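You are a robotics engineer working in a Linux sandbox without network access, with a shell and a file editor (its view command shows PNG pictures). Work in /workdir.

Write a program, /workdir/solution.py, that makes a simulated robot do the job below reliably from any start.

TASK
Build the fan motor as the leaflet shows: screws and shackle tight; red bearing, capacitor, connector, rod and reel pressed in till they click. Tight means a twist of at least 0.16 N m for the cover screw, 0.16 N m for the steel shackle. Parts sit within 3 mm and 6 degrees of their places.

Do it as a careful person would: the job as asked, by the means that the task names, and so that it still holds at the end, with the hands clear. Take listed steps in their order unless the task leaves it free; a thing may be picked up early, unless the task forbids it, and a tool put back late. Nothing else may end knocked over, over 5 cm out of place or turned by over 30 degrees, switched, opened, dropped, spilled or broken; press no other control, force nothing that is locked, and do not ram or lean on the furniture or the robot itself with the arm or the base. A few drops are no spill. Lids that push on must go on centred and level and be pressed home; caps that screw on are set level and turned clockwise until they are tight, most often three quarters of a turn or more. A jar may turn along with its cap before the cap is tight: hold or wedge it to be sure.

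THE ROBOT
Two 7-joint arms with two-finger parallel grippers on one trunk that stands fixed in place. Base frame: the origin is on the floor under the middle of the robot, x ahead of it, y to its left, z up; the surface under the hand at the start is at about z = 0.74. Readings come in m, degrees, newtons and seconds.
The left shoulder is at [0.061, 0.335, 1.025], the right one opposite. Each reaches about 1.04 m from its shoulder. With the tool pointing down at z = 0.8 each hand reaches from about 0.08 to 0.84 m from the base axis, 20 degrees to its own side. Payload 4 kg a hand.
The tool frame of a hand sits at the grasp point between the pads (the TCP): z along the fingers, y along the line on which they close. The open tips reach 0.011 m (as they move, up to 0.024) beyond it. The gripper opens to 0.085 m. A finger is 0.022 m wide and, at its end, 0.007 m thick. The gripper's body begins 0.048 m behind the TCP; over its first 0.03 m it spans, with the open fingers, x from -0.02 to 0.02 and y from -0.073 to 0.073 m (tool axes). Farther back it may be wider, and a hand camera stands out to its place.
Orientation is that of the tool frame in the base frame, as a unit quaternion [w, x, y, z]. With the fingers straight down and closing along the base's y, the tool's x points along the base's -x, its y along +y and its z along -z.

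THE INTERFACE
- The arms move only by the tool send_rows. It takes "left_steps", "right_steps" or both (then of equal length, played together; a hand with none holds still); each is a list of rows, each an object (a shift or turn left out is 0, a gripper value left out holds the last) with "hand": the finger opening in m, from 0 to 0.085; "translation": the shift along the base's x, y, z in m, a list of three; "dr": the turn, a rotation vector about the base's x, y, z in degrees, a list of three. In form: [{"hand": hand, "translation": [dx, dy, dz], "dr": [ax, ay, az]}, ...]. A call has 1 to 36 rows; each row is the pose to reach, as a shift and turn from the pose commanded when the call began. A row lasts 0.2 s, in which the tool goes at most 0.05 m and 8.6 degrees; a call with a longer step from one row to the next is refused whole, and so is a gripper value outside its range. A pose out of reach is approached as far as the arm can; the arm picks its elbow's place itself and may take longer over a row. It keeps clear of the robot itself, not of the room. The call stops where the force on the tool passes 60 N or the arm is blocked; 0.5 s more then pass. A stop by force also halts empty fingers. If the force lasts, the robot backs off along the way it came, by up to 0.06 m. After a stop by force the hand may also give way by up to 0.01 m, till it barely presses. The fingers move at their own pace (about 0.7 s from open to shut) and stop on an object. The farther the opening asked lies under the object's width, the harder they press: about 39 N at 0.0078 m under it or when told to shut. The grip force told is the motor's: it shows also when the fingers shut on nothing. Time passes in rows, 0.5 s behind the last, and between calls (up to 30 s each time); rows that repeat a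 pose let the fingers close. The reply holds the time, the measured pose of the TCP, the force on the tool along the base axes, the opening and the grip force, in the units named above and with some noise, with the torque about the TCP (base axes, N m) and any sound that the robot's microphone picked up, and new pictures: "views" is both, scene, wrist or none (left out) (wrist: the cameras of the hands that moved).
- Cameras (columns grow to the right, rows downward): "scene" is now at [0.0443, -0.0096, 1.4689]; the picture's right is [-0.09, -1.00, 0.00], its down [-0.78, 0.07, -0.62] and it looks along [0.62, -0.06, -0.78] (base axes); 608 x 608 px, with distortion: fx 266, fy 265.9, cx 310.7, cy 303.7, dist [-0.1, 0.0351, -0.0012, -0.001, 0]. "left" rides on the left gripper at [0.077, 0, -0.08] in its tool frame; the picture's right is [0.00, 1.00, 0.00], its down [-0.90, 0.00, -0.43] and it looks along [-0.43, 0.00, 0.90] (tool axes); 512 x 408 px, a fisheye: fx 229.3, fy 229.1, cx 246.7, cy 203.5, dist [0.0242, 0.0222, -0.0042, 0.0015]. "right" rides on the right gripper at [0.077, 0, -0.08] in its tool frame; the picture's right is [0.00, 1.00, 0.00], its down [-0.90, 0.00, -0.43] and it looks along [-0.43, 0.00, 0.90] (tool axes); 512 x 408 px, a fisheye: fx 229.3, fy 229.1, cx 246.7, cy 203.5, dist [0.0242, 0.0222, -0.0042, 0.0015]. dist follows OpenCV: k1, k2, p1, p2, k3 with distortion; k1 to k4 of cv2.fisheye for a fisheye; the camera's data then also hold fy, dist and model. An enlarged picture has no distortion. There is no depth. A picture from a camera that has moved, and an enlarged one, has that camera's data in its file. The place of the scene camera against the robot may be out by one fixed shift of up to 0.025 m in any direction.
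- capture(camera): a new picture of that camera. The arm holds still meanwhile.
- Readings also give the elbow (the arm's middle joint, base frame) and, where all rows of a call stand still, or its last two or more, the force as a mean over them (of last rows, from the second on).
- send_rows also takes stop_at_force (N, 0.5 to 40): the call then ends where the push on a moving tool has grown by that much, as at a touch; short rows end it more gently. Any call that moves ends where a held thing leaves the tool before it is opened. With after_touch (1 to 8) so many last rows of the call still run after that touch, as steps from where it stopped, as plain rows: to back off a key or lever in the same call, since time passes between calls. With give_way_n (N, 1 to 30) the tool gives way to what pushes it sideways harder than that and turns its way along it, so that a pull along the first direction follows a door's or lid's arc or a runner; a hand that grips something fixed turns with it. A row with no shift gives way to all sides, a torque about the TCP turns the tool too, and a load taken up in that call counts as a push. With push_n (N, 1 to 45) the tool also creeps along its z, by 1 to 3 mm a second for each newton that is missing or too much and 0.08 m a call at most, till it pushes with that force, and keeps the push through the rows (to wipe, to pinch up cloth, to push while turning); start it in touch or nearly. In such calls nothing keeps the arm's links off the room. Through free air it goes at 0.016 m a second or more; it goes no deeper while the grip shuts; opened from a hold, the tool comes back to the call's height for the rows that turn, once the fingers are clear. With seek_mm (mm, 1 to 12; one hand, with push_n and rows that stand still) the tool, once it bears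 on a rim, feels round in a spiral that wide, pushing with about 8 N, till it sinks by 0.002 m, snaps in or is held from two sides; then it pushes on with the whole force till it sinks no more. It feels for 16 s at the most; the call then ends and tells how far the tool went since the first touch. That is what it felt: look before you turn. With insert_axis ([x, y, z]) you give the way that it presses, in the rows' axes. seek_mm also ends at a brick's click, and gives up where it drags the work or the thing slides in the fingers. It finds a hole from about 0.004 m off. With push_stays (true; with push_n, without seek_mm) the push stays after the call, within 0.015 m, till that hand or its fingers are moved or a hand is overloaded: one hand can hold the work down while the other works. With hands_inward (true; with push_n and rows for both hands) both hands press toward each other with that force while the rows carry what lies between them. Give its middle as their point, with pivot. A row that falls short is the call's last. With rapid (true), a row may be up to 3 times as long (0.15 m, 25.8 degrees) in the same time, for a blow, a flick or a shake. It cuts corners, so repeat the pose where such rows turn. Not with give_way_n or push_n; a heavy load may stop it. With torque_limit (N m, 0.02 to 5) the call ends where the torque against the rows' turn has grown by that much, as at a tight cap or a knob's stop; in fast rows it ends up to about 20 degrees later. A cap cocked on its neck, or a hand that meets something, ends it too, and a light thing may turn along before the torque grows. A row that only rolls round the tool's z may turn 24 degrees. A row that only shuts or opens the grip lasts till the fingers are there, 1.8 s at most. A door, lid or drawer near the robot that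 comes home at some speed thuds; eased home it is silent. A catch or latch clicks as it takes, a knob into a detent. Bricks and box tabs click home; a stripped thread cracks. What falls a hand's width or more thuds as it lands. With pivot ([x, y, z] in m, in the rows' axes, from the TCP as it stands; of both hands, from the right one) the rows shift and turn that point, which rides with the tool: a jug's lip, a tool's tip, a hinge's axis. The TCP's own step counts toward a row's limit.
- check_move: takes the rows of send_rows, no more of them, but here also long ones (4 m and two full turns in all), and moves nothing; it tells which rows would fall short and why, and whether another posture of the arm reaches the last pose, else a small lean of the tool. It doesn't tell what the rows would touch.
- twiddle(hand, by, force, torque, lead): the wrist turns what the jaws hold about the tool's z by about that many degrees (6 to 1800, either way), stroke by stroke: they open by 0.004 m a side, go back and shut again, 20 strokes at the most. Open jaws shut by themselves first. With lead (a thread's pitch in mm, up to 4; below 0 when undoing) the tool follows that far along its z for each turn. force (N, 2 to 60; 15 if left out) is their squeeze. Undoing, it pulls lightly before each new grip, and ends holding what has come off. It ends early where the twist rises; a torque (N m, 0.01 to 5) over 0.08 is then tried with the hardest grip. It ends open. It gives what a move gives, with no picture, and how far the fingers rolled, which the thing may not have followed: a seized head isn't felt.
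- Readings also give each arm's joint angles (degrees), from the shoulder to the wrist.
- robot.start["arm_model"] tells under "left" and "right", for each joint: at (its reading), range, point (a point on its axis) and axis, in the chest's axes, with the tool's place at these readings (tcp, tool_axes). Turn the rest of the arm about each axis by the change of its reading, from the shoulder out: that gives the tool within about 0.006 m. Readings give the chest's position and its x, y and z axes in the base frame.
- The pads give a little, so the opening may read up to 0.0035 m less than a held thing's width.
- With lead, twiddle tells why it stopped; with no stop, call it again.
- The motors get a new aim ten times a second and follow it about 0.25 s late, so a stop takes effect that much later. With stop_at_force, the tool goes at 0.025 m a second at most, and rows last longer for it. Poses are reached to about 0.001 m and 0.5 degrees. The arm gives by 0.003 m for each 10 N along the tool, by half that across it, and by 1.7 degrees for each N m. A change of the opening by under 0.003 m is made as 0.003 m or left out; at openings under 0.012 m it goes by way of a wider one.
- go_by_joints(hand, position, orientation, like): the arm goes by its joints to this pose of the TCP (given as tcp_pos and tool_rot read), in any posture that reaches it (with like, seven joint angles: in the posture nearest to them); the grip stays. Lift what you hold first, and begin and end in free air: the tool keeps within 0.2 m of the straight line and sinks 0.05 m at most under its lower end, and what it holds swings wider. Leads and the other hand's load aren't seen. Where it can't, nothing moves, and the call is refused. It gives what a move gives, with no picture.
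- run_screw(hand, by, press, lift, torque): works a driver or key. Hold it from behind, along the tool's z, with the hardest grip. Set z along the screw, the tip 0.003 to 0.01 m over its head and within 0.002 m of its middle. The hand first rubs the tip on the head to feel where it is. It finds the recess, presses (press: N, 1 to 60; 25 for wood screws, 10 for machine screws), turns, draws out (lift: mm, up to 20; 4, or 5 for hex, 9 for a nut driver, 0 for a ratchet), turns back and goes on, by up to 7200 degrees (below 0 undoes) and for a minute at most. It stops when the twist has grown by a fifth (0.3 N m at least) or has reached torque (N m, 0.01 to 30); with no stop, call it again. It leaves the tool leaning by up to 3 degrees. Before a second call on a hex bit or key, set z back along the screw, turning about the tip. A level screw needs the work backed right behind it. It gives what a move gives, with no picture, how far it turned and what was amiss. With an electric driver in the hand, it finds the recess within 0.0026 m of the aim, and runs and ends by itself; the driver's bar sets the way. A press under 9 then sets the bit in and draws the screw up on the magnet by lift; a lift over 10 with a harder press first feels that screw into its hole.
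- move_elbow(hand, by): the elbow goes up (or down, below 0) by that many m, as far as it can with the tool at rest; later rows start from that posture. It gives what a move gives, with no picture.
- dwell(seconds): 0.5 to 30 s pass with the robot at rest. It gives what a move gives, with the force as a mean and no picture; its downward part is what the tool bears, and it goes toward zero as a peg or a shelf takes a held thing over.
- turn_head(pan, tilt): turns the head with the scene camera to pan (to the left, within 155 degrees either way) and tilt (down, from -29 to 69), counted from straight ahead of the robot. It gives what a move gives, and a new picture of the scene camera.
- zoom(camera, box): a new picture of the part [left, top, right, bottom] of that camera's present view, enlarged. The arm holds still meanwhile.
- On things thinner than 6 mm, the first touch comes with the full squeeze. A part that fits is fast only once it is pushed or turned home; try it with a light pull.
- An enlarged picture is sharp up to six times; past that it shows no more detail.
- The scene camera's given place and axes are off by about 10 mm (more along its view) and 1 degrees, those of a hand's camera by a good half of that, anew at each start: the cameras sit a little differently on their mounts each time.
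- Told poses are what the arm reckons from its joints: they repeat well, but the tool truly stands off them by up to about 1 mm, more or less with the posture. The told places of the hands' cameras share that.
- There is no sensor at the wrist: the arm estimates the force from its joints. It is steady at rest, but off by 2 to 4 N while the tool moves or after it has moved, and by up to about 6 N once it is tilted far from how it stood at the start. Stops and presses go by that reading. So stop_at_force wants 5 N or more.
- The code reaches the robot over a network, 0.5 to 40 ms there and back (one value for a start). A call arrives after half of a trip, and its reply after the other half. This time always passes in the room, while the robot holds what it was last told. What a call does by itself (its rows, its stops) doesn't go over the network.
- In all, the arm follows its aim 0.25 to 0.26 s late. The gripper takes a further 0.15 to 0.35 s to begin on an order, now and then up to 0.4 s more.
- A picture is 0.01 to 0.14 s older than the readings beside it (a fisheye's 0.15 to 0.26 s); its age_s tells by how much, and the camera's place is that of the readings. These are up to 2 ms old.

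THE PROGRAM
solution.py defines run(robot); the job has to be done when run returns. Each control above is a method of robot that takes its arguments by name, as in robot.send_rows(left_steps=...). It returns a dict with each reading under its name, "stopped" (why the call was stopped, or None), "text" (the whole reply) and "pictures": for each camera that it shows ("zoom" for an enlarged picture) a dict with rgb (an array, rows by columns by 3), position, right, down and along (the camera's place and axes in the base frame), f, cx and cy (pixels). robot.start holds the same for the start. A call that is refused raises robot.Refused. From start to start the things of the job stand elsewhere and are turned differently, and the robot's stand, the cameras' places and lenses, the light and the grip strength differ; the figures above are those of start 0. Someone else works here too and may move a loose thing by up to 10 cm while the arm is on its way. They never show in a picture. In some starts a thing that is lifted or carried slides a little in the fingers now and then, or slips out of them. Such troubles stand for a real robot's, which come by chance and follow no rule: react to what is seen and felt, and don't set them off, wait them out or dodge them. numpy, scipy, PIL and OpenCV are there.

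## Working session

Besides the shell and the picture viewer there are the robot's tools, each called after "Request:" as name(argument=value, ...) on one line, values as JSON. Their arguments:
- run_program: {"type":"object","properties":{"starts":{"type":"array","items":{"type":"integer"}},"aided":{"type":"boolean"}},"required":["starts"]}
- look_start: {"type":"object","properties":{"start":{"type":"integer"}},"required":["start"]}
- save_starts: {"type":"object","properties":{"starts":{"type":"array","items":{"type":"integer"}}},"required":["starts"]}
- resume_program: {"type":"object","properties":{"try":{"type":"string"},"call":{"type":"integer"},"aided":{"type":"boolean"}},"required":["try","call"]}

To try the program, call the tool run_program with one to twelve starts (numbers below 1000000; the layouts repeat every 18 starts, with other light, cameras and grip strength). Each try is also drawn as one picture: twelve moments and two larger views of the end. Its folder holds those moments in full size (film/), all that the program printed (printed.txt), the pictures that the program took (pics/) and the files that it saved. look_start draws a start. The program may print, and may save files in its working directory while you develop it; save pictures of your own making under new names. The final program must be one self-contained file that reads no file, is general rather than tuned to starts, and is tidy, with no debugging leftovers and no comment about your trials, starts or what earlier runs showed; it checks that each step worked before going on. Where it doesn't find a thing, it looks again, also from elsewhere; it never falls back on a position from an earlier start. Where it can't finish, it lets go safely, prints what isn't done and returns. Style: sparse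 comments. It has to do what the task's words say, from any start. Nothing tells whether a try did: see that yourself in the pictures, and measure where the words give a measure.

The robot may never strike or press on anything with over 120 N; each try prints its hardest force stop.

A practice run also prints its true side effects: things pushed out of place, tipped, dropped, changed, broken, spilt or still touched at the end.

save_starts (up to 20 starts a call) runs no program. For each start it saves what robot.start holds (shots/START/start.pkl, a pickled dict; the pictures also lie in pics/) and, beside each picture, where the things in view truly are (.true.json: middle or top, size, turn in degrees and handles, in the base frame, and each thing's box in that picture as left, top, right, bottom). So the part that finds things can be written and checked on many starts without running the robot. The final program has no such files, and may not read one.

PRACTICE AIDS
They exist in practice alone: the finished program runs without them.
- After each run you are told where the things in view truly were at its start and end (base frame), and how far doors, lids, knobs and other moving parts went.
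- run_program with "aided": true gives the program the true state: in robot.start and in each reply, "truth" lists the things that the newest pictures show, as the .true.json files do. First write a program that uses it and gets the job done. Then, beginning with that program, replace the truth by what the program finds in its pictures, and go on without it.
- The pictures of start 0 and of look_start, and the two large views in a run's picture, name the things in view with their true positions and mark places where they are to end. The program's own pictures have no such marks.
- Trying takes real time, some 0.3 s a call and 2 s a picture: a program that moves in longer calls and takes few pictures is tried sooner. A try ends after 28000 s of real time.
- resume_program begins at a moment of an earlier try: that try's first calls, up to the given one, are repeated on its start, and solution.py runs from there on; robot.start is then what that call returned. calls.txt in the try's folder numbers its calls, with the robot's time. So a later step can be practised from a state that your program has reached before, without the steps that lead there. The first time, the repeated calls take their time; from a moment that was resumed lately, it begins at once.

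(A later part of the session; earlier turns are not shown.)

```bash
cd /workdir; cat src/c_vision.py src/e_bench.py
```

```text
# ---------------------------------------------------------------- pictures and model fitting

NO_TRIANGLES = np.zeros((0, 3, 3))
COLOURS = {  # ranges of View.tones
    "wood": ((0.33, 0.52), (-0.26, -0.02), (-0.5, 1.2)),
    "grey": ((0.09, 0.32), (-0.02, 0.26), (-1.5, 2)),
    "white": ((0.08, 0.3), (0.02, 0.24), (0.45, 2)),
    "black": ((0.11, 0.32), (0.02, 0.26), (-2, -0.12)),
    "cream": ((0.17, 0.34), (-0.26, -0.02), (0.4, 2)),
    "brass": ((0.12, 0.5), (-0.9, -0.29), (-0.7, 2)),
    "yellow": ((0.2, 0.6), (-2.5, -0.5), (-0.2, 2)),
    "green": ((-1.2, -0.2), (-0.7, -0.14), (-0.5, 2)),
    "blue": ((-0.7, 0.05), (0.35, 1.2), (-0.6, 2)),
    "red": ((0.85, 1.8), (-0.2, 0.3), (-0.6, 1)),
    "brown": ((0.46, 0.85), (-0.07, 0.2), (-1.5, 0.4)),
    "dark brown": ((0.36, 0.75), (-0.3, 0.12), (-1.8, -0.45)),
    "copper": ((0.6, 1.6), (-1.5, -0.3), (-1, 1.5)),
}


class View:
    """An enlarged picture. Its camera is the told pose followed by the mount's correction."""

    def __init__(self, picture, mount=Pose(), hand=NO_TRIANGLES, tint=0):
        axes = np.array([picture[k] for k in ("right", "down", "along")], float).T
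        self.told = Pose(np.array(picture["position"]) * 1000, Rotation.from_matrix(axes).as_matrix())
        self.camera = self.told @ mount
        self.f, self.centre = picture["f"], np.array([picture["cx"], picture["cy"]])
        self.rgb = np.asarray(picture["rgb"])
        self.hand, self.blockers, self.tint = hand, hand, tint
        self.size = np.array(self.rgb.shape[1::-1])
        self.slopes = {}
        self.votes = None

    def project(self, points):
        local = (points - self.camera.p) @ self.camera.R
        return local[..., :2] / np.maximum(local[..., 2:], 1) * self.f + self.centre

    def ray(self, pixels):
        pixels = (np.asarray(pixels, float) - self.centre) / self.f
        return np.concatenate([pixels, np.ones_like(pixels[..., :1])], -1) @ self.camera.R.T

    def on_plane(self, pixels, z):
        ray = self.ray(pixels)
        return self.camera.p + ray * (z - self.camera.p[2]) / ray[..., 2:]

    def scale(self, point):
        """Pixels per millimetre at a point."""
        return self.f / ((point - self.camera.p) @ self.camera.R[:, 2])

    def sees(self, points, margin=3):
        pixels = self.project(points)
        seen = ((pixels > margin) & (pixels < self.size - 1 - margin)).all(1)
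        return seen & ~hidden(points, self.camera.p, self.blockers)

    def around(self, point, radius, others=()):
        """The piece of the picture round a point, in which the other triangles also hide things."""
        piece, middle = copy.copy(self), self.project(point)
        half = radius * self.scale(point) * np.hypot(1, (middle - self.centre) / self.f)
        low = np.clip(middle - half, 0, self.size - 16).astype(int)
        high = np.clip(middle + half, low + 16, self.size).astype(int)
        piece.rgb, piece.slopes = self.rgb[low[1]:high[1], low[0]:high[0]], {}
        piece.centre, piece.size = self.centre - low, high - low
        triangles = np.concatenate([self.blockers, *others])
        pixels = piece.project(triangles)
        facing = np.einsum("ij,ij->i", normals_of(triangles), triangles[:, 0] - self.camera.p) < 0
        piece.blockers = triangles[facing & (pixels.max(1) > 0).all(1) & (pixels.min(1) < piece.size).all(1)]
        return piece

    def covered(self, triangles, zoom=1):
        facing = np.einsum("ij,ij->i", normals_of(triangles), triangles[:, 0] - self.camera.p) < 0
        ahead = ((triangles - self.camera.p) @ self.camera.R[:, 2]).min(1) > 5
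        pixels = self.project(triangles[facing & ahead])
        pixels = pixels[(pixels.max(1) > 0).all(1) & (pixels.min(1) < self.size).all(1)]
        return paint((pixels + 0.5) * zoom - 0.5, np.rint(self.size * zoom).astype(int)) >= 0

    def tones(self):
        """Red and blue against green, and brightness: as logarithms, counted from the board's own."""
        red, green, blue = np.log(cv2.GaussianBlur(self.rgb, (0, 0), 0.8).astype(np.float32) + 4).transpose(2, 0, 1)
        return np.dstack([red - green, blue - green, green]) - self.tint

    def mask(self, *colours):
        tones = self.tones()
        ranges = [np.transpose(COLOURS[colour]) for colour in colours]
        mask = np.any([((tones > low) & (tones < high)).all(2) for low, high in ranges], 0)
        return cv2.morphologyEx(mask.astype(np.uint8), cv2.MORPH_OPEN, np.ones((3, 3), np.uint8)) > 0

    def sample(self, layer, points):
        return cv2.remap(layer.astype(np.float32), self.project(points).astype(np.float32), None, cv2.INTER_LINEAR)

    def slope(self, blur):
        """Colour gradients along columns and rows, in units of the picture's grain."""
        if blur not in self.slopes:
            tone = cv2.GaussianBlur(np.log(self.rgb.astype(np.float32) + 25), (0, 0), blur)
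            both = [cv2.Sobel(tone, cv2.CV_32F, k, 1 - k) for k in (1, 0)]
            grain = np.median(np.sqrt((both[0][::3, ::3] ** 2 + both[1][::3, ::3] ** 2).sum(2)))
            self.slopes[blur] = [g / max(grain, 0.04 / blur) for g in both]
        return self.slopes[blur]

    def edges(self, shape, pose):
        """The visible edge points of a shape: their indices, places, pixels and normals in the picture."""
        shown = shape.outline(pose.inv()(self.camera.p))
        shown = shown[self.sees(pose(shape.points[shown]))]
        points = pose(shape.points[shown])
        pixels = self.project(points)
        along = self.project(points + shape.tangents[shown] @ pose.R.T) - pixels
        weights = np.linalg.norm(along, axis=1) * shape.lengths[shown] / self.scale(pose.p)
        return shown, points, pixels, unit(along)[:, ::-1] * [1, -1], weights

    def contrast(self, pixels, normals, offsets, blur):
        """The gradient across each edge, less that along it, at offsets along its normal."""
        at = (pixels[:, None] + offsets[:, None] * normals[:, None]).astype(np.float32)
        gx, gy = (cv2.remap(g, at, None, cv2.INTER_CUBIC) for g in self.slope(blur))
        nx, ny = normals[:, 0, None, None], normals[:, 1, None, None]
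        across, along = (np.linalg.norm(g, axis=2) for g in (gx * nx + gy * ny, gy * nx - gx * ny))
        return np.maximum(across - 1.5 * along, 0), across


def edge_maps(view, zoom):
    """For eight directions, how near each pixel of the shrunk picture is to an edge across that direction."""
    gx, gy = view.slope(1.0 if zoom > 0.4 else 2.0)
    xx, xy, yy = (gx * gx).sum(2), (gx * gy).sum(2), (gy * gy).sum(2)
    grid = np.mgrid[:view.size[1], :view.size[0]].astype(np.float32)
    maps = []
    for a in np.radians(np.arange(8) * 22.5):
        c, s = float(np.cos(a)), float(np.sin(a))
        power = np.maximum(c * c * xx + 2 * c * s * xy + s * s * yy, 0)
        across, along = np.sqrt(power), np.sqrt(np.maximum(xx + yy - power, 0))
        ahead, behind = (cv2.remap(across, grid[1] + k * c, grid[0] + k * s, cv2.INTER_LINEAR) for k in (1, -1))
        clean = np.maximum(across - along, 0) ** 2 * (across >= np.maximum(ahead, behind))
        ridge = cv2.dilate(clean / (clean + 25), np.ones((2 * int(0.9 / zoom) + 1,) * 2, np.uint8))
        maps.append(cv2.GaussianBlur(cv2.resize(ridge, None, fx=zoom, fy=zoom, interpolation=cv2.INTER_AREA), (0, 0), 0.9))
    maps = np.array(maps)
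    return maps - np.array([cv2.blur(m, (15, 15)) for m in maps]) * 0.5


def sweep(view, shape, poses, span, cell):
    """Slides each pose by up to span over the picture. Returns the best places with their scores, best first."""
    scale = view.scale(poses[0](shape.middle))
    zoom = min(1.0, 1 / (cell * scale))
    steps = int(np.ceil(span * scale * zoom))
    maps = np.pad(edge_maps(view, zoom), ((0, 0), (steps, steps + 1), (steps, steps + 1)))
    if view.votes is not None:
        votes = np.pad(cv2.resize(view.votes, None, fx=zoom, fy=zoom, interpolation=cv2.INTER_AREA), steps)
        votes /= shape.area * (scale * zoom) ** 2 / 2
    found = []
    for pose in poses:
        _, _, pixels, normals, weights = view.edges(shape, pose)
        if weights.sum() < shape.radius:
            continue
        every = len(weights) // 200 + 1
        channels = np.round(np.degrees(np.arctan2(normals[:, 1], normals[:, 0])) / 22.5).astype(int) % 8
        cells = np.round((pixels + 0.5) * zoom - 0.5).astype(int)
        score = sum(w * maps[k, v:v + 2 * steps + 1, u:u + 2 * steps + 1]
                    for w, k, (u, v) in zip(weights[::every], channels[::every], cells[::every]))
        score = score / (0.5 * weights[::every].sum() + 5 * shape.radius / every)
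        if view.votes is not None:
            score += cv2.matchTemplate(votes, view.covered(pose(shape.triangles), zoom).astype(np.float32), cv2.TM_CCORR)
        shift = (np.array(np.unravel_index(score.argmax(), score.shape))[::-1] - steps) / zoom
        middle = pose(shape.middle)
        found.append((score.max(), pose + (view.on_plane(view.project(middle) + shift, middle[2]) - middle)))
    return sorted(found, key=lambda f: -f[0])


def match_edges(view, shape, pose, reach):
    """For each visible edge point: the offset (mm) of the likeliest picture edge, its weight and its Jacobian."""
    shown, points, pixels, normals, weights = view.edges(shape, pose)
    if len(shown) < 3:
        return shown[:0], np.zeros(0), np.zeros(0), np.zeros((0, 3)), np.zeros((0, 3))
    scale = view.scale(pose(shape.middle))
    span = max(reach * scale, 2.0)
    step = max(0.5, span / 16)
    offsets = np.arange(-np.ceil(span / step) - 1, np.ceil(span / step) + 2) * step
    clean, across = view.contrast(pixels, normals, offsets, 1.0 if step < 1 else 2.0)
    middle = across[:, 1:-1]
    peaks = (middle >= across[:, :-2]) & (middle > across[:, 2:])
    strength = peaks * clean[:, 1:-1] ** 2 / (clean[:, 1:-1] ** 2 + 25)
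    k = np.argmax(strength * np.exp(-(offsets[1:-1] / span) ** 2), axis=1)
    rows = np.arange(len(k))
    a, b, c = (across[rows, k + j] for j in range(3))
    found = offsets[k + 1] + step * np.clip((a - c) / (2 * np.minimum(a - 2 * b + c, -1e-6)), -1, 1)
    local = (points - view.camera.p) @ view.camera.R
    pull = np.c_[normals, -np.einsum("ij,ij->i", normals, local[:, :2] / local[:, 2:])] * view.f / local[:, 2:]
    return shown, found / scale, weights * strength[rows, k], pull @ view.camera.R.T / scale, points


def support(views, shape, pose, slack=0.3):
    """How much of a shape's visible edges the pictures show; about 1 for a plain match."""
    got = total = 0.0
    for view in views:
        _, offsets, weights, _, _ = match_edges(view, shape, pose, slack)
        limit = max(slack, 1.2 / view.scale(pose.p))
        got += weights @ np.exp(-(offsets / limit) ** 2)
        total += 0.3 * view.edges(shape, pose)[4].sum() + 5 * shape.radius
    return got / max(total, 1e-6)


def refine(views, shape, pose, reach, firm, axes=np.eye(3), rounds=6):
    """Fits a pose to the edges. firm holds the start's weight for turns about and shifts along the axes."""
    start, units, both = pose, np.repeat([shape.radius ** 2, 1], 3), np.kron(np.eye(2), axes)
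    firm, damping = both @ np.diag(firm * units) @ both.T, np.diag(0.05 * units)
    for window in np.geomspace(reach, min(reach, 0.4), rounds):
        middle = pose(shape.middle)
        found = [match_edges(view, shape, pose, window) for view in views]
        offsets, weights, pulls, points = (np.concatenate([f[k] for f in found]) for k in range(1, 5))
        jacobian = np.c_[np.cross(points - middle, pulls), pulls]
        drift = np.r_[np.radians(rotvec(pose.R @ start.R.T)), middle - start(shape.middle)]
        step = np.zeros(6)
        for width in (0.7, 0.45, 0.3):
            w = weights / (1 + ((offsets - jacobian @ step) / (width * window)) ** 2) ** 2
            step = np.linalg.solve(jacobian.T * w @ jacobian + firm + damping, jacobian.T * w @ offsets - firm @ drift)
        pose = pose.turned(Rotation.from_rotvec(step[:3]).as_matrix(), middle) + step[3:]
    return pose


def calibrate(views, shape, pose):
    """Fits the mount of a hand's camera along with the pose of a level thing that all views show."""
    mount = Pose()
    for window in (24, 9, 3, 2, 1.5, 1, 0.7, 0.5, 0.4, 0.4):
        if window == 2:
            pose = max((pose.turned(turn(Z, a), pose.p) for a in range(-12, 13, 2)),
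                       key=lambda q: support(views[:3], shape, q, 1.0))
        rows, offsets, weights = [], [], []
        for view in views:
            _, found, weight, pulls, points = match_edges(view, shape, pose, window)
            if window > 5:
                depths = [pose + unit(pose.p - view.camera.p) * d for d in np.linspace(-window, window, 11)]
                found = pulls @ (sweep(view, shape, depths, window, window / 12)[0][1].p - pose.p)
            rows.append(np.c_[np.cross(points - pose.p, pulls)[:, 2], pulls,
                              -np.cross(points - view.camera.p, pulls) @ view.camera.R, -pulls @ view.camera.R])
            offsets.append(found)
            weights.append(weight)
        jacobian, offsets, weights = map(np.concatenate, (rows, offsets, weights))
        damping = np.diag([1e8 if window > 2 else 1e3, 0.1, 0.1, 0.1, 1e3, 1e3, 1e8 if window > 2 else 1e3, 0.1, 0.1, 0.1])
        step = np.zeros(10)
        for width in (1, 0.6, 0.4):
            w = weights / (1 + ((offsets - jacobian @ step) / (width * window)) ** 2) ** 2
            step = np.linalg.solve(jacobian.T * w @ jacobian + damping, jacobian.T * w @ offsets)
        pose = pose.turned(turn(Z, np.degrees(step[0])), pose.p) + step[1:4]
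        mount = mount @ Pose(step[7:], Rotation.from_rotvec(step[4:7]).as_matrix())
        for view in views:
            view.camera = view.told @ mount
    return pose, mount
# ---------------------------------------------------------------- the bench

TIPS = [np.array([turn(turn(Z, a) @ X, by) for a in range(0, 360, 30)]) for by in (6, 2, 0.6)]


class Relief:
    """Heights on a grid of millimetres."""

    def __init__(self, corner, heights):
        self.corner, self.heights = corner, heights
        self.wider = {}

    @staticmethod
    def of(triangles):
        normals = unit(normals_of(triangles))
        order = np.argsort(triangles[..., 2].mean(1))
        order = order[normals[order, 2] > 0.02]
        triangles, normals = triangles[order], normals[order]
        corner = np.floor(triangles[..., :2].min((0, 1))).astype(int)
        cells = triangles[..., 1::-1] - corner[::-1]
        numbers = paint(cells, (cells.max((0, 1)) + 2).astype(int))
        x, y = np.indices(numbers.shape) + corner[:, None, None]
        a, b, c = (np.c_[-normals[:, :2], np.einsum("ij,ij->i", normals, triangles[:, 0])] / normals[:, 2:]).T
        heights = np.minimum(a[numbers] * x + b[numbers] * y + c[numbers], triangles[..., 2].max(1)[numbers])
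        return Relief(corner, np.where(numbers < 0, 0, heights).astype(np.float32))

    def raised(self, patches):
        heights = self.heights.copy()
        for patch in patches:
            low = patch.corner - self.corner
            high = low + patch.heights.shape
            if (low >= 0).all() and (high <= heights.shape).all():
                piece = heights[low[0]:high[0], low[1]:high[1]]
                np.maximum(piece, patch.heights, out=piece)
        return Relief(self.corner, heights)

    def widened(self, by):
        if by and by not in self.wider:
            last = (by - 1) % 3 + 1
            disc = (np.hypot(*np.mgrid[-last:last + 1, -last:last + 1]) <= last + 0.3).astype(np.uint8)
            self.wider[by] = Relief(self.corner, cv2.dilate(self.widened(by - last).heights, disc))
        return self.wider.get(by, self)

    def at(self, points):
        rows, columns = (np.clip((points[..., k] - float(self.corner[k] - 0.5)).astype(np.int32), 0, size - 1)
                         for k, size in enumerate(self.heights.shape))
        return self.heights.ravel()[rows * self.heights.shape[1] + columns]

    def gap(self, points):
        """How far each cloud of points could sink."""
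        return (points[..., 2] - self.at(points)).min(-1)

    def is_level(self, place, radius):
        return np.ptp(self.at(place + np.mgrid[-1:1:15j, -1:1:15j, 0:1].reshape(3, -1).T * radius)) < 1

    def rest(self, shape, R, place):
        """The pose into which a thing tips while its middle stays over a place."""
        points = shape.skin - shape.middle
        place = flat(place)
        gap = self.gap(points @ R.T + place)
        for tips in TIPS:
            for _ in range(8):
                gaps = self.gap(points @ (tips @ R).transpose(0, 2, 1) + place)
                if gaps.max() < gap + 0.01:
                    break
                R, gap = tips[gaps.argmax()] @ R, gaps.max()
        return Pose(place - gap * Z - R @ shape.middle, R)


class Bench:
    """What is known of the things on the table."""

    def __init__(self, board):
        self.places = {"board": board}
        self.patches = {}
        table = np.full((1300, 1700), board.p[2] - 12, np.float32)
        # The room may end right behind the table's ends.
        table[:, :170] = table[:, -60:] = 1600
        self.table = Relief(board.p[:2].astype(int) - (600, 850), table)
        self.floor = NO_TRIANGLES

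    @property
    def board(self):
        return self.places["board"]

    def find_front_edge(self, views):
        """Marks what lies beyond the table's front edge."""
        grid = self.board(np.mgrid[-165:-320:-1, -380:380:10, -12:-11].transpose(1, 2, 3, 0)[:, :, 0])
        wood = np.max([view.sample(view.mask("wood"), grid) for view in views], 0).mean(1)
        edge = -163 - np.flatnonzero(wood >= 0.5 * wood.max())[-1]
        tiles = [box(edge - 400, edge, y, y + 100, -13, -12) for y in range(-800, 800, 100)]
        self.floor = self.board(np.concatenate([tile.triangles for tile in tiles]))

    def triangles(self, *without):
        """All that may hide a thing. The board is taken a little low, so that it hides nothing that lies on it."""
        return [(pose - 1.5 * Z * (name == "board"))(SHAPES[name].triangles)
                for name, pose in self.places.items() if name not in without]

    def relief(self, *without):
        for name, pose in self.places.items():
            if self.patches.get(name, (None,))[0] is not pose:
                self.patches[name] = pose, Relief.of((pose - 8 * X * (name == "leaflet"))(SHAPES[name].triangles))
        return self.table.raised(self.patches[name][1] for name in self.places if name not in without)
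```

```bash
cd /workdir; cat src/f_find.py src/h_look.py
```

```text
# ---------------------------------------------------------------- finding things

STANDING, ON_SIDE, ON_BACK, OVERTURNED = np.eye(3), turn(Y, 90), turn(X, 90), turn(Y, 180)

# Colours (the first one is searched for), the radii of that patch, and each resting face with its range of yaw.
Looks = namedtuple("Looks", "colours radii faces")
LOOKS = {
    "cover": Looks(("cream",), (0, 80), ((STANDING, 120),)),
    "stator": Looks(("copper", "grey"), (25, 58), ((STANDING, 1),)),
    "canopy": Looks(("brown", "dark brown"), (0, 50), ((STANDING, 1), (ON_SIDE, 360))),
    "ring": Looks(("white", "grey"), (60, 75), ((STANDING, 1),)),
    "bracket": Looks(("white", "grey"), (0, 42), ((STANDING, 360),)),
    "rod": Looks(("dark brown", "brown", "grey"), (0, 14), ((STANDING, 1), (ON_SIDE, 360))),
    "driver": Looks(("black", "copper", "grey"), (0, 17), ((ON_SIDE, 360),)),
    "capacitor": Looks(("yellow",), (0, 17), ((STANDING, 180), (ON_BACK, 180), (ON_SIDE, 180))),
    "connector": Looks(("green", "brass"), (0, 12), ((STANDING, 180), (ON_BACK, 180), (ON_SIDE, 180))),
    "red bearing": Looks(("red", "grey"), (8, 14), ((STANDING, 1), (ON_SIDE, 180))),
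    "blue bearing": Looks(("blue", "grey"), (9, 15), ((STANDING, 1), (ON_SIDE, 180))),
    "spacer": Looks(("brass",), (6, 12), ((STANDING, 1), (ON_SIDE, 180))),
    "reel": Looks(("black", "grey"), (0, 14), ((ON_SIDE, 180),)),
    "shackle": Looks(("grey",), (0, 17), ((STANDING, 180), (ON_SIDE, 360), (ON_BACK, 360), (OVERTURNED, 180))),
    **dict.fromkeys(SCREWS, Looks(("grey",), (0, 5), ((ON_SIDE, 360), (OVERTURNED, 1)))),
}
LIKELY = 0.36


def likeness(piece, name, pose):
    """How well a pose explains the edges and the colours of a picture; about 1 for a plain match."""
    inside, coloured = piece.covered(pose(SHAPES[name].triangles)) & (piece.votes != 0), piece.votes > 0
    near = cv2.distanceTransform((~inside).astype(np.uint8), cv2.DIST_L2, 3) < 7 * piece.scale(pose.p)
    overlap = (inside & coloured).sum() / ((inside | coloured & near).sum() + 1)
    return (min(support([piece], SHAPES[name], pose, 0.4), 1.3) + overlap) / 2


def right_way_up(views, name, pose, before):
    """Turns a box end for end where the dots of its top, or else what was known before, say so."""
    shape = SHAPES[name]
    other = pose.turned(turn(pose.R[:, 1], 180), pose(shape.middle))
    facing, view, shown = max(((unit(v.camera.p - q(shape.middle)) @ q.R[:, 2], v, q) for v in views for q in (pose, other)),
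                              key=lambda option: option[0])
    on, beside = (shown([(x, side * y, shape.high[2]) for x in DOTS[name] for side in (-1, 1)]) for y in (0.5, 4.3))
    if facing < 0.3 or not view.sees(np.vstack([on, beside])).all():
        return pose if pose.R[:, 2] @ before.R[:, 2] > 0 else other
    difference = view.sample(view.tones(), on[None])[0] - view.sample(view.tones(), beside[None])[0]
    dotted = np.median(np.linalg.norm(difference, axis=1)) > 0.3
    return shown if dotted else (other if shown is pose else pose)


class Finder:
    def __init__(self, bench):
        self.bench = bench

    def explained(self, view, name, by_all):
        """The pixels whose colour tells nothing about a thing: other things, or only those of its colours."""
        colours = set(LOOKS[name].colours)
        others = [pose(SHAPES[other].triangles) for other, pose in self.bench.places.items()
                  if other not in (name, "board")
                  and (by_all or other == "leaflet" or other in LOOKS and colours & set(LOOKS[other].colours))]
        floor = self.bench.floor if LOOKS[name].colours[0] in ("grey", "black", "white", "cream") else NO_TRIANGLES
        covered = view.covered(np.concatenate([view.hand, floor, *others]))
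        return cv2.dilate(covered.astype(np.uint8), np.ones((5, 5), np.uint8)) > 0

    def sightings(self, views, name, by_all):
        """Places where the views show an unexplained patch of the thing's colour, best first."""
        (inner, outer), middle = LOOKS[name].radii, self.bench.board.p
        cell, found, places = max(1, outer / 14), [], []
        reach = int((1.5 * outer + 4) / cell)
        r = np.hypot(*np.mgrid[-reach:reach + 1, -reach:reach + 1]) * cell
        core = (r >= inner) & (r <= outer)
        kernel = (core - 0.35 * ((r > 1.15 * outer + 2) & (r < reach * cell) | (r < 0.8 * inner))) / core.sum()
        z = middle[2] + min(SHAPES[name].middle[2], LOOKS[name].radii[1], 35)
        for view in views:
            corners = view.on_plane([(0, 0), (0, view.size[1]), (view.size[0], 0), view.size], z)[:, :2]
            low, high = np.clip([corners.min(0), corners.max(0)], middle[:2] - (350, 660), middle[:2] + (450, 660))
            if min(high - low) < 20:
                continue
            grid = np.mgrid[low[0]:high[0]:cell, low[1]:high[1]:cell, z:z + 1].transpose(1, 2, 3, 0)[:, :, 0]
            patch = view.mask(LOOKS[name].colours[0]) & ~self.explained(view, name, by_all)
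            response = cv2.filter2D(view.sample(patch, grid), -1, kernel, borderType=cv2.BORDER_CONSTANT)
            peaks = (response > 0.15) & (response == cv2.dilate(response, np.ones((reach, reach), np.uint8)))
            found += zip(response[peaks], grid[peaks])
        for _, place in sorted(found, key=lambda f: -f[0]):
            if all(norm(place - other) > 0.6 * outer + 5 for other in places):
                places.append(place)
        return places

    def rests(self, name, place, ground):
        """The poses in which a thing may lie at about a place."""
        shape, poses = SHAPES[name], []
        level = ground.is_level(place, shape.radius + 3)
        for face, span in LOOKS[name].faces:
            for yaw in range(0, span, 12):
                if level and yaw:
                    poses.append(poses[-1].turned(turn(Z, 12), poses[-1](shape.middle)))
                    continue
                tried = []
                for shift in [0 * X] if level else [0 * X, 6 * X, -6 * X, 6 * Y, -6 * Y]:
                    pose = ground.rest(shape, turn(Z, yaw) @ face, place + shift)
                    if all(angle(pose.R[2], other.R[2]) > 7 or abs(pose.p[2] - other.p[2]) > 4 for other in tried):
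                        tried.append(pose)
                poses += tried
        holes = self.bench.board(STRIP_HOLES) if name in SCREWS else []
        return poses + [Pose(hole) for hole in holes if norm(flat(hole - place)) < 12]

    def piece(self, view, name, place, span):
        piece = view.around(place, SHAPES[name].radius + span + 4, self.bench.triangles(name))
        piece.votes = (2 * piece.mask(*LOOKS[name].colours).astype(np.float32) - 1) * ~self.explained(piece, name, False)
        return piece

    def best_pieces(self, views, name, place, span):
        """The best piece of picture from each of the two best standpoints."""
        radius = min(SHAPES[name].radius, 95)
        probes = place + radius * np.array([turn(Z, a) @ X * r for a in range(0, 360, 45) for r in (0.4, 1)])
        others, ranked, chosen = self.bench.triangles(name), [], []
        for view in views:
            if view.sees(probes).mean() > 0.4:
                shown = view.around(place, radius + 10, others).sees(probes).mean()
                ranked.append((shown ** 4 * view.scale(place) * unit(view.camera.p - place)[2] ** 3, shown, view))
        for _, shown, view in sorted(ranked, key=lambda r: -r[0]):
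            if not chosen or shown > 0.8 and norm(view.camera.p - chosen[0].camera.p) > 50:
                chosen.append(view)
        return [self.piece(view, name, place, span) for view in chosen[:2]]

    def fit(self, pieces, name, place, span, guesses=()):
        """The likeness and the pose of a thing within span of a place in the first piece."""
        shape, ground, first, best = SHAPES[name], self.bench.relief(name), pieces[0], (0, None)
        poses = [pose + flat(first.on_plane(first.project(place), pose(shape.middle)[2]) - pose(shape.middle))
                 for pose in self.rests(name, place, ground)]
        ranked = sweep(first, shape, poses + list(guesses), span, np.clip(shape.radius / 25, 0.4, 2))
        for _, pose in ranked[:8]:
            pose = refine([first], shape, pose, 1 + shape.radius / 25, (1e3, 1e3, 0, 0, 0, 1e3), rounds=4)
            rested = refine([first], shape, ground.rest(shape, pose.R, pose(shape.middle)), 1.5,
                            (1e3, 1e3, 0, 0, 0, 1e3), rounds=4)
            in_hole = name in SCREWS and pose.tilt < 5
            misplaced = 0 if in_hole else min(norm(rested(shape.middle) - pose(shape.middle)), 10)
            for candidate, penalty in ((pose, 0.015 * misplaced), (rested, 0))[:2 - in_hole]:
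                fits = [candidate] + [refine([piece], shape, candidate, 2.5, (1e3, 1e3, 1e3, 0, 0, 1e3), rounds=4)
                                      for piece in pieces[1:]]
                scores = [likeness(piece, name, fit) for piece, fit in zip(pieces, fits)]
                score = np.average(scores, weights=(2, 1)[:len(scores)]) - penalty
                best = max(best, (score, candidate), key=lambda b: b[0])
        return best

    def study(self, views, name):
        """Fits a known thing anew in close views, the first from above; False if it is not there."""
        shape, places, before = SHAPES[name], self.bench.places, self.bench.places[name]
        place, span = before(shape.middle), 7 + 0.15 * shape.radius
        others = self.bench.triangles("board")
        nearby = [view.around(place, shape.radius + 35, others) for view in views]
        places["board"] = refine(nearby, SHAPES["board"], places["board"], 4, (1e5, 1e5, 1e3, 3, 3, 1e4))
        pieces = [self.piece(view, name, place, span) for view in views]
        score, pose = self.fit(pieces, name, place, span, [before])
        if score < LIKELY:
            return False
        resting = refine(pieces, shape, pose, 1.5, (1e3, 1e3, 0, 0, 0, 20))
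        if not self.bench.relief(name).is_level(pose(shape.middle), shape.radius + 3):
            free = refine(pieces, shape, pose, 2 + shape.radius / 25, (0.02, 0.02, 0, 0, 0, 0.5), rounds=9)
            resting = free if support(pieces, shape, free) > 1.07 * support(pieces, shape, resting) else resting
        places[name] = right_way_up(pieces, name, resting, before) if name in DOTS else resting
        return True

    def find(self, views, name, by_all=True, avoid=()):
        """Looks for a thing in the views and notes where it is."""
        self.bench.places.pop(name, None)
        span, best = 6 + 0.3 * SHAPES[name].radius, (LIKELY, None)
        places = [p for p in self.sightings(views, name, by_all) if all(norm(flat(p - q)) > 12 for q in avoid)]
        for place in places[:10]:
            pieces = self.best_pieces(views, name, place, span)
            best = max(best, self.fit(pieces, name, place, span) if pieces else best, key=lambda b: b[0])
            if best[0] > 0.7:
                break
        if best[1] is not None:
            self.bench.places[name] = best[1]
        return best[0]
# ---------------------------------------------------------------- looking round

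def board_in_scene(picture):
    """About where the middle of the green board is, from the scene camera."""
    view = View(picture)
    grid = np.mgrid[100:1000:4, -800:800:4, 750:751].transpose(1, 2, 3, 0)[:, :, 0].astype(float)
    pixels = cv2.projectPoints(view.camera.inv()(grid).reshape(-1, 1, 3), np.zeros(3), np.zeros(3), lens_matrix(picture),
                               np.array(picture["dist"], float))[0].reshape(*grid.shape[:2], 2)
    red, green, blue = np.log(cv2.remap(view.rgb, pixels.astype(np.float32), None, cv2.INTER_LINEAR) + 10.0).transpose(2, 0, 1)
    greenish = np.clip((green - red) * 4, 0, 1) * np.clip((green - blue) * 8 + 0.5, 0, 1)
    inner, outer = (cv2.boxFilter(greenish, -1, size, normalize=False, borderType=cv2.BORDER_CONSTANT)
                    for size in ((195, 80), (215, 100)))
    return Pose(grid[np.unravel_index((2 * inner - outer).argmax(), inner.shape)])


class Workshop:
    """Both arms, and what they know of the bench."""

    def __init__(self, robot):
        readings = dict(robot.start)
        self.arms = [Arm(robot, side, readings) for side in ("left", "right")]
        self.mounted = ["base"]
        self.bench = self.finder = self.places = None
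        self.mistaken = {}

    def other(self, arm):
        return self.arms[arm is self.arms[0]]

    def arm_for(self, point):
        return self.arms[int(point[1] < 0.4 * self.bench.board.p[1])]

    def travel(self, arm, goal, width=None):
        load = [arm.load.pose(SHAPES[arm.load.name].skin)] if arm.load else []
        rise, *rest = path(arm, self.bench.relief(), arm.aim, goal, load)
        if width is not None and rise.p[2] > arm.aim.p[2] + 10:
            arm.move(rise)
        arm.move(rise, *rest, width=width, step=35 if arm.load else 45)

    def park(self, arm):
        if norm(arm.aim.p - arm.park.p) > 20:
            self.travel(arm, arm.park)

    def make_ready(self, arm):
        self.park(self.other(arm))

    def begin(self):
        for arm in self.arms:
            arm.move(arm.pose.at_height(arm.park.p[2]), arm.park)
        scene = self.arms[0].call("capture", camera="scene")["pictures"]["scene"]
        base = board_in_scene(scene) @ BASE_ON_BOARD
        for arm in self.arms:
            base = self.calibrate(arm, base)
        self.bench = Bench(base @ BASE_ON_BOARD.inv())
        self.finder, self.places = Finder(self.bench), self.bench.places
        self.places["base"] = base
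        self.find_leaflet(scene)
        views = self.survey(0)
        self.places["board"] = refine(views, SHAPES["board"], self.bench.board, 5, (1e4, 1e4, 0, 0, 0, 1e4))
        self.bench.find_front_edge(views)
        self.find_all(views)

    def calibrate(self, arm, base):
        """Finds how a hand's camera sits, from views all round the lower cover."""
        shape, views = SHAPES["base"], []
        ahead = bearing_of(base.p - arm.shoulder) + 180
        for roll, height, lean in ((0, 290, 0), (-110, 220, 22), (-110, 108, 0), (0, 108, 0), (110, 108, 0), (110, 220, 22)):
            R = tool_turn(ahead + roll) @ turn(Y, lean)
            goal = arm.seeing(base(shape.middle) - R @ arm.camera.R[:, 2] * height, R) if lean else Pose(base(height * Z), R)
            arm.move(goal, goal, width=85)
            views.append(arm.view(base(shape.middle), 105 if views else 170))
            if len(views) == 1:
                base = sweep(views[0], shape, [base], 70, 2)[0][1]
        base, arm.mount = calibrate(views, shape, base)
        if support(views, shape, base) < 0.3:
            raise Trouble("the lower cover is not to be seen")
        arm.tint = np.median(views[0].sample(views[0].tones(), base(np.c_[circle_of(360, 110), np.zeros(360)])[None])[0], 0)
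        log("calibrated", arm.side, base.p, base.yaw, support(views, shape, base))  #dev
        level = Pose(arm.aim.p, tool_turn(tool_yaw(arm.aim.R)))
        arm.move(level.at_height(base.p[2] + 250), level.at_height(1050), arm.park)
        return base

    def find_leaflet(self, scene):
        """The scene camera's place is known only roughly, so the leaflet is measured against the board."""
        board, shape = self.bench.board, SHAPES["leaflet"]
        box_ = window(scene, View(scene).camera.inv()(board((130, 0, 60))), 400)
        view = View(self.arms[0].call("zoom", camera="scene", box=box_)["pictures"]["zoom"])
        seen = sweep(view, SHAPES["board"], [board @ Pose(dz * Z) for dz in range(-40, 41, 10)], 70, 3)[0][1]
        seen = refine([view], SHAPES["board"], seen, 10, (0.1, 0.1, 0, 0, 0, 0))
        guesses = [seen @ Pose((228, 0, -12), turn(Z, yaw)) for yaw in range(-18, 19, 3)]
        brightness = view.tones()[..., 2]
        view.votes = np.where(brightness > np.percentile(brightness, 70), 0.3, -0.3).astype(np.float32)
        found = refine([view], shape, sweep(view, shape, guesses, 120, 3)[0][1], 8, (1e3, 1e3, 0, 0, 0, 1e3), seen.R)
        self.places["leaflet"] = board @ seen.inv() @ found
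        log("leaflet", self.places["leaflet"].p - board.p, self.places["leaflet"].yaw, support([view], shape, found, 2))  #dev
        keep("leaflet", view, [("board", seen), ("leaflet", found)])  #dev

    def standpoints(self, arm, point, distance, slopes, dislike=lambda eyes: 0):
        """Poses with the fingers down from which the camera sees a point at these angles from the vertical."""
        ground, options = self.bench.relief(), []
        for yaw, farther in itertools.product(range(0, 360, 30), (1, 1.2, 1.45, 1.8)):
            R = tool_turn(yaw)
            eyes = [point + distance * farther * turn(R[:, 1], -slope) @ Z for slope in slopes]
            poses = [arm.seeing(eye, R) for eye in eyes]
            turns, places = np.array([R] * len(poses)), np.array([pose.p for pose in poses])
            cost = arm.strain(turns, places).mean() + 3 * farther + abs(wrap(yaw - tool_yaw(arm.aim.R))) / 300
            if np.isfinite(cost) and clearance(ground, turns, places, 85, 0, slack=12).min() > 15:
                options.append((cost + dislike(eyes), poses))
        for _, poses in sorted(options, key=lambda option: option[0])[:6]:
            if arm.reaches(path(arm, ground, arm.aim, poses[0]) + poses[1:]):
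                return poses
        raise Trouble("there is no standpoint for the camera")

    def overview(self, arm, point):
        self.make_ready(arm)
        self.travel(arm, self.standpoints(arm, point, 300, (4,))[0], 85)
        return [arm.view(point, radius) for radius in (135, 240)]

    def survey(self, round_):
        """Pictures of the whole table from above; each round takes other standpoints."""
        views, columns = [], ((0, 210, 420), (105, 315, 500))[round_ % 2]
        rows = ((-105, 100), (-160, 0, 130))[round_ % 2]
        for arm in self.arms:
            for i, y in enumerate(columns[::-1]):
                for x in rows[::1 if i % 2 else -1]:
                    if y or (x > 0) == (arm.sign > 0):
                        with contextlib.suppress(Trouble):
                            views += self.overview(arm, self.bench.board((x, arm.sign * y, 0)))
        return views

    def loose(self):
        held = [arm.load.name for arm in self.arms if arm.load]
        return [name for name in LOOKS if name not in self.mounted + held]

    def find_all(self, views):
        for name in self.loose():
            self.places.pop(name, None)
        for name in self.loose():
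            score = self.finder.find(views, name, avoid=self.mistaken.get(name[:5], ()))
            log("found", name, score, *told(self, name))  #dev

    def study(self, name):
        """Looks closely at a thing, from above and aslant; False if it is not where it was."""
        shape, pose = SHAPES[name], self.places[name]
        point, others = pose(shape.middle), np.concatenate(self.bench.triangles(name))

        def dislike(eyes):
            covered = np.mean([hidden(pose(shape.skin[::6]), eye, others).mean() for eye in eyes])
            return 12 * covered - 3 * (name in DOTS) * abs(unit(eyes[1] - point) @ pose.R[:, 2])

        for arm in (self.arm_for(point), self.other(self.arm_for(point))):
            with contextlib.suppress(Trouble):
                self.make_ready(arm)
                views = []
                for standpoint in self.standpoints(arm, point, max(175, 130 + shape.radius), (5, 35), dislike):
                    self.travel(arm, standpoint, 85)
                    views.append(arm.view(point, shape.radius + 30))
                found = self.finder.study(views, name)
                log("study", name, found, *told(self, name))  #dev
                [keep("study", v, [(name, self.places[name])], name=name, places=self.places, before=pose) for v in views]  #dev
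                return found
        return False

    def locate(self, name):
        """Finds a thing: where it was, then round about, then anywhere."""
        last = self.places.get(name)
        for round_ in range(5):
            if name in self.places:
                if self.study(name):
                    return
                last = self.places.pop(name)
                self.mistaken.setdefault(name[:5], []).extend([last(SHAPES[name].middle)] * (round_ > 0))
            avoid = self.mistaken.get(name[:5], ())
            if round_ == 0 and last:
                point = last(SHAPES[name].middle)
                views = self.overview(self.arm_for(point), np.r_[point[:2], self.bench.board.p[2]])
            elif round_ < 4:
                views = self.survey(round_)
                self.find_all(views)
            if round_ < 4 and name not in self.places:
                self.finder.find(views, name, by_all=False, avoid=avoid)
        raise Trouble(f"the {name} is nowhere to be seen")

    def sight(self, arm, name, point, radius):
        """A picture in which everything but one thing counts as being in the way."""
        load = [(arm.pose @ arm.load.pose)(SHAPES[arm.load.name].triangles)] if arm.load and arm.load.name != name else []
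        return arm.view(point, radius).around(point, 2 * radius, self.bench.triangles(name) + load)

    def measure_motor(self, arm):
        anchor = "cover" if "cover" in self.mounted else "base"
        shape, before = SHAPES[anchor], self.places[anchor]
        view = self.sight(arm, anchor, before(shape.middle), 100)
        found = refine([view], shape, before, 4, (1e4, 1e4, 0.002, 0, 0, 2), rounds=8)
        log("  motor", found.p - before.p, found.yaw - before.yaw, support([view], shape, found))  #dev
        keep("motor", view, [(anchor, found)], before=before)  #dev
        for name in self.mounted:
            self.places[name] = found @ before.inv() @ self.places[name]

    def measure(self, arm, name, point, radius):
        """Measures a mounted part closely round a point."""
        view = self.sight(arm, name, point, radius)
        spin = 0.01 if name in ("bracket", "shackle") else 1e3
        found = refine([view], SHAPES[name], self.places[name], 2.2, (1e3, 1e3, spin, 0.05, 0.05, 100))
        log("  host", name, found.p - self.places[name].p, found.yaw, support([view], SHAPES[name], found))  #dev
        keep("host", view, [(name, found)], before=self.places[name])  #dev
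        self.places[name] = found
```

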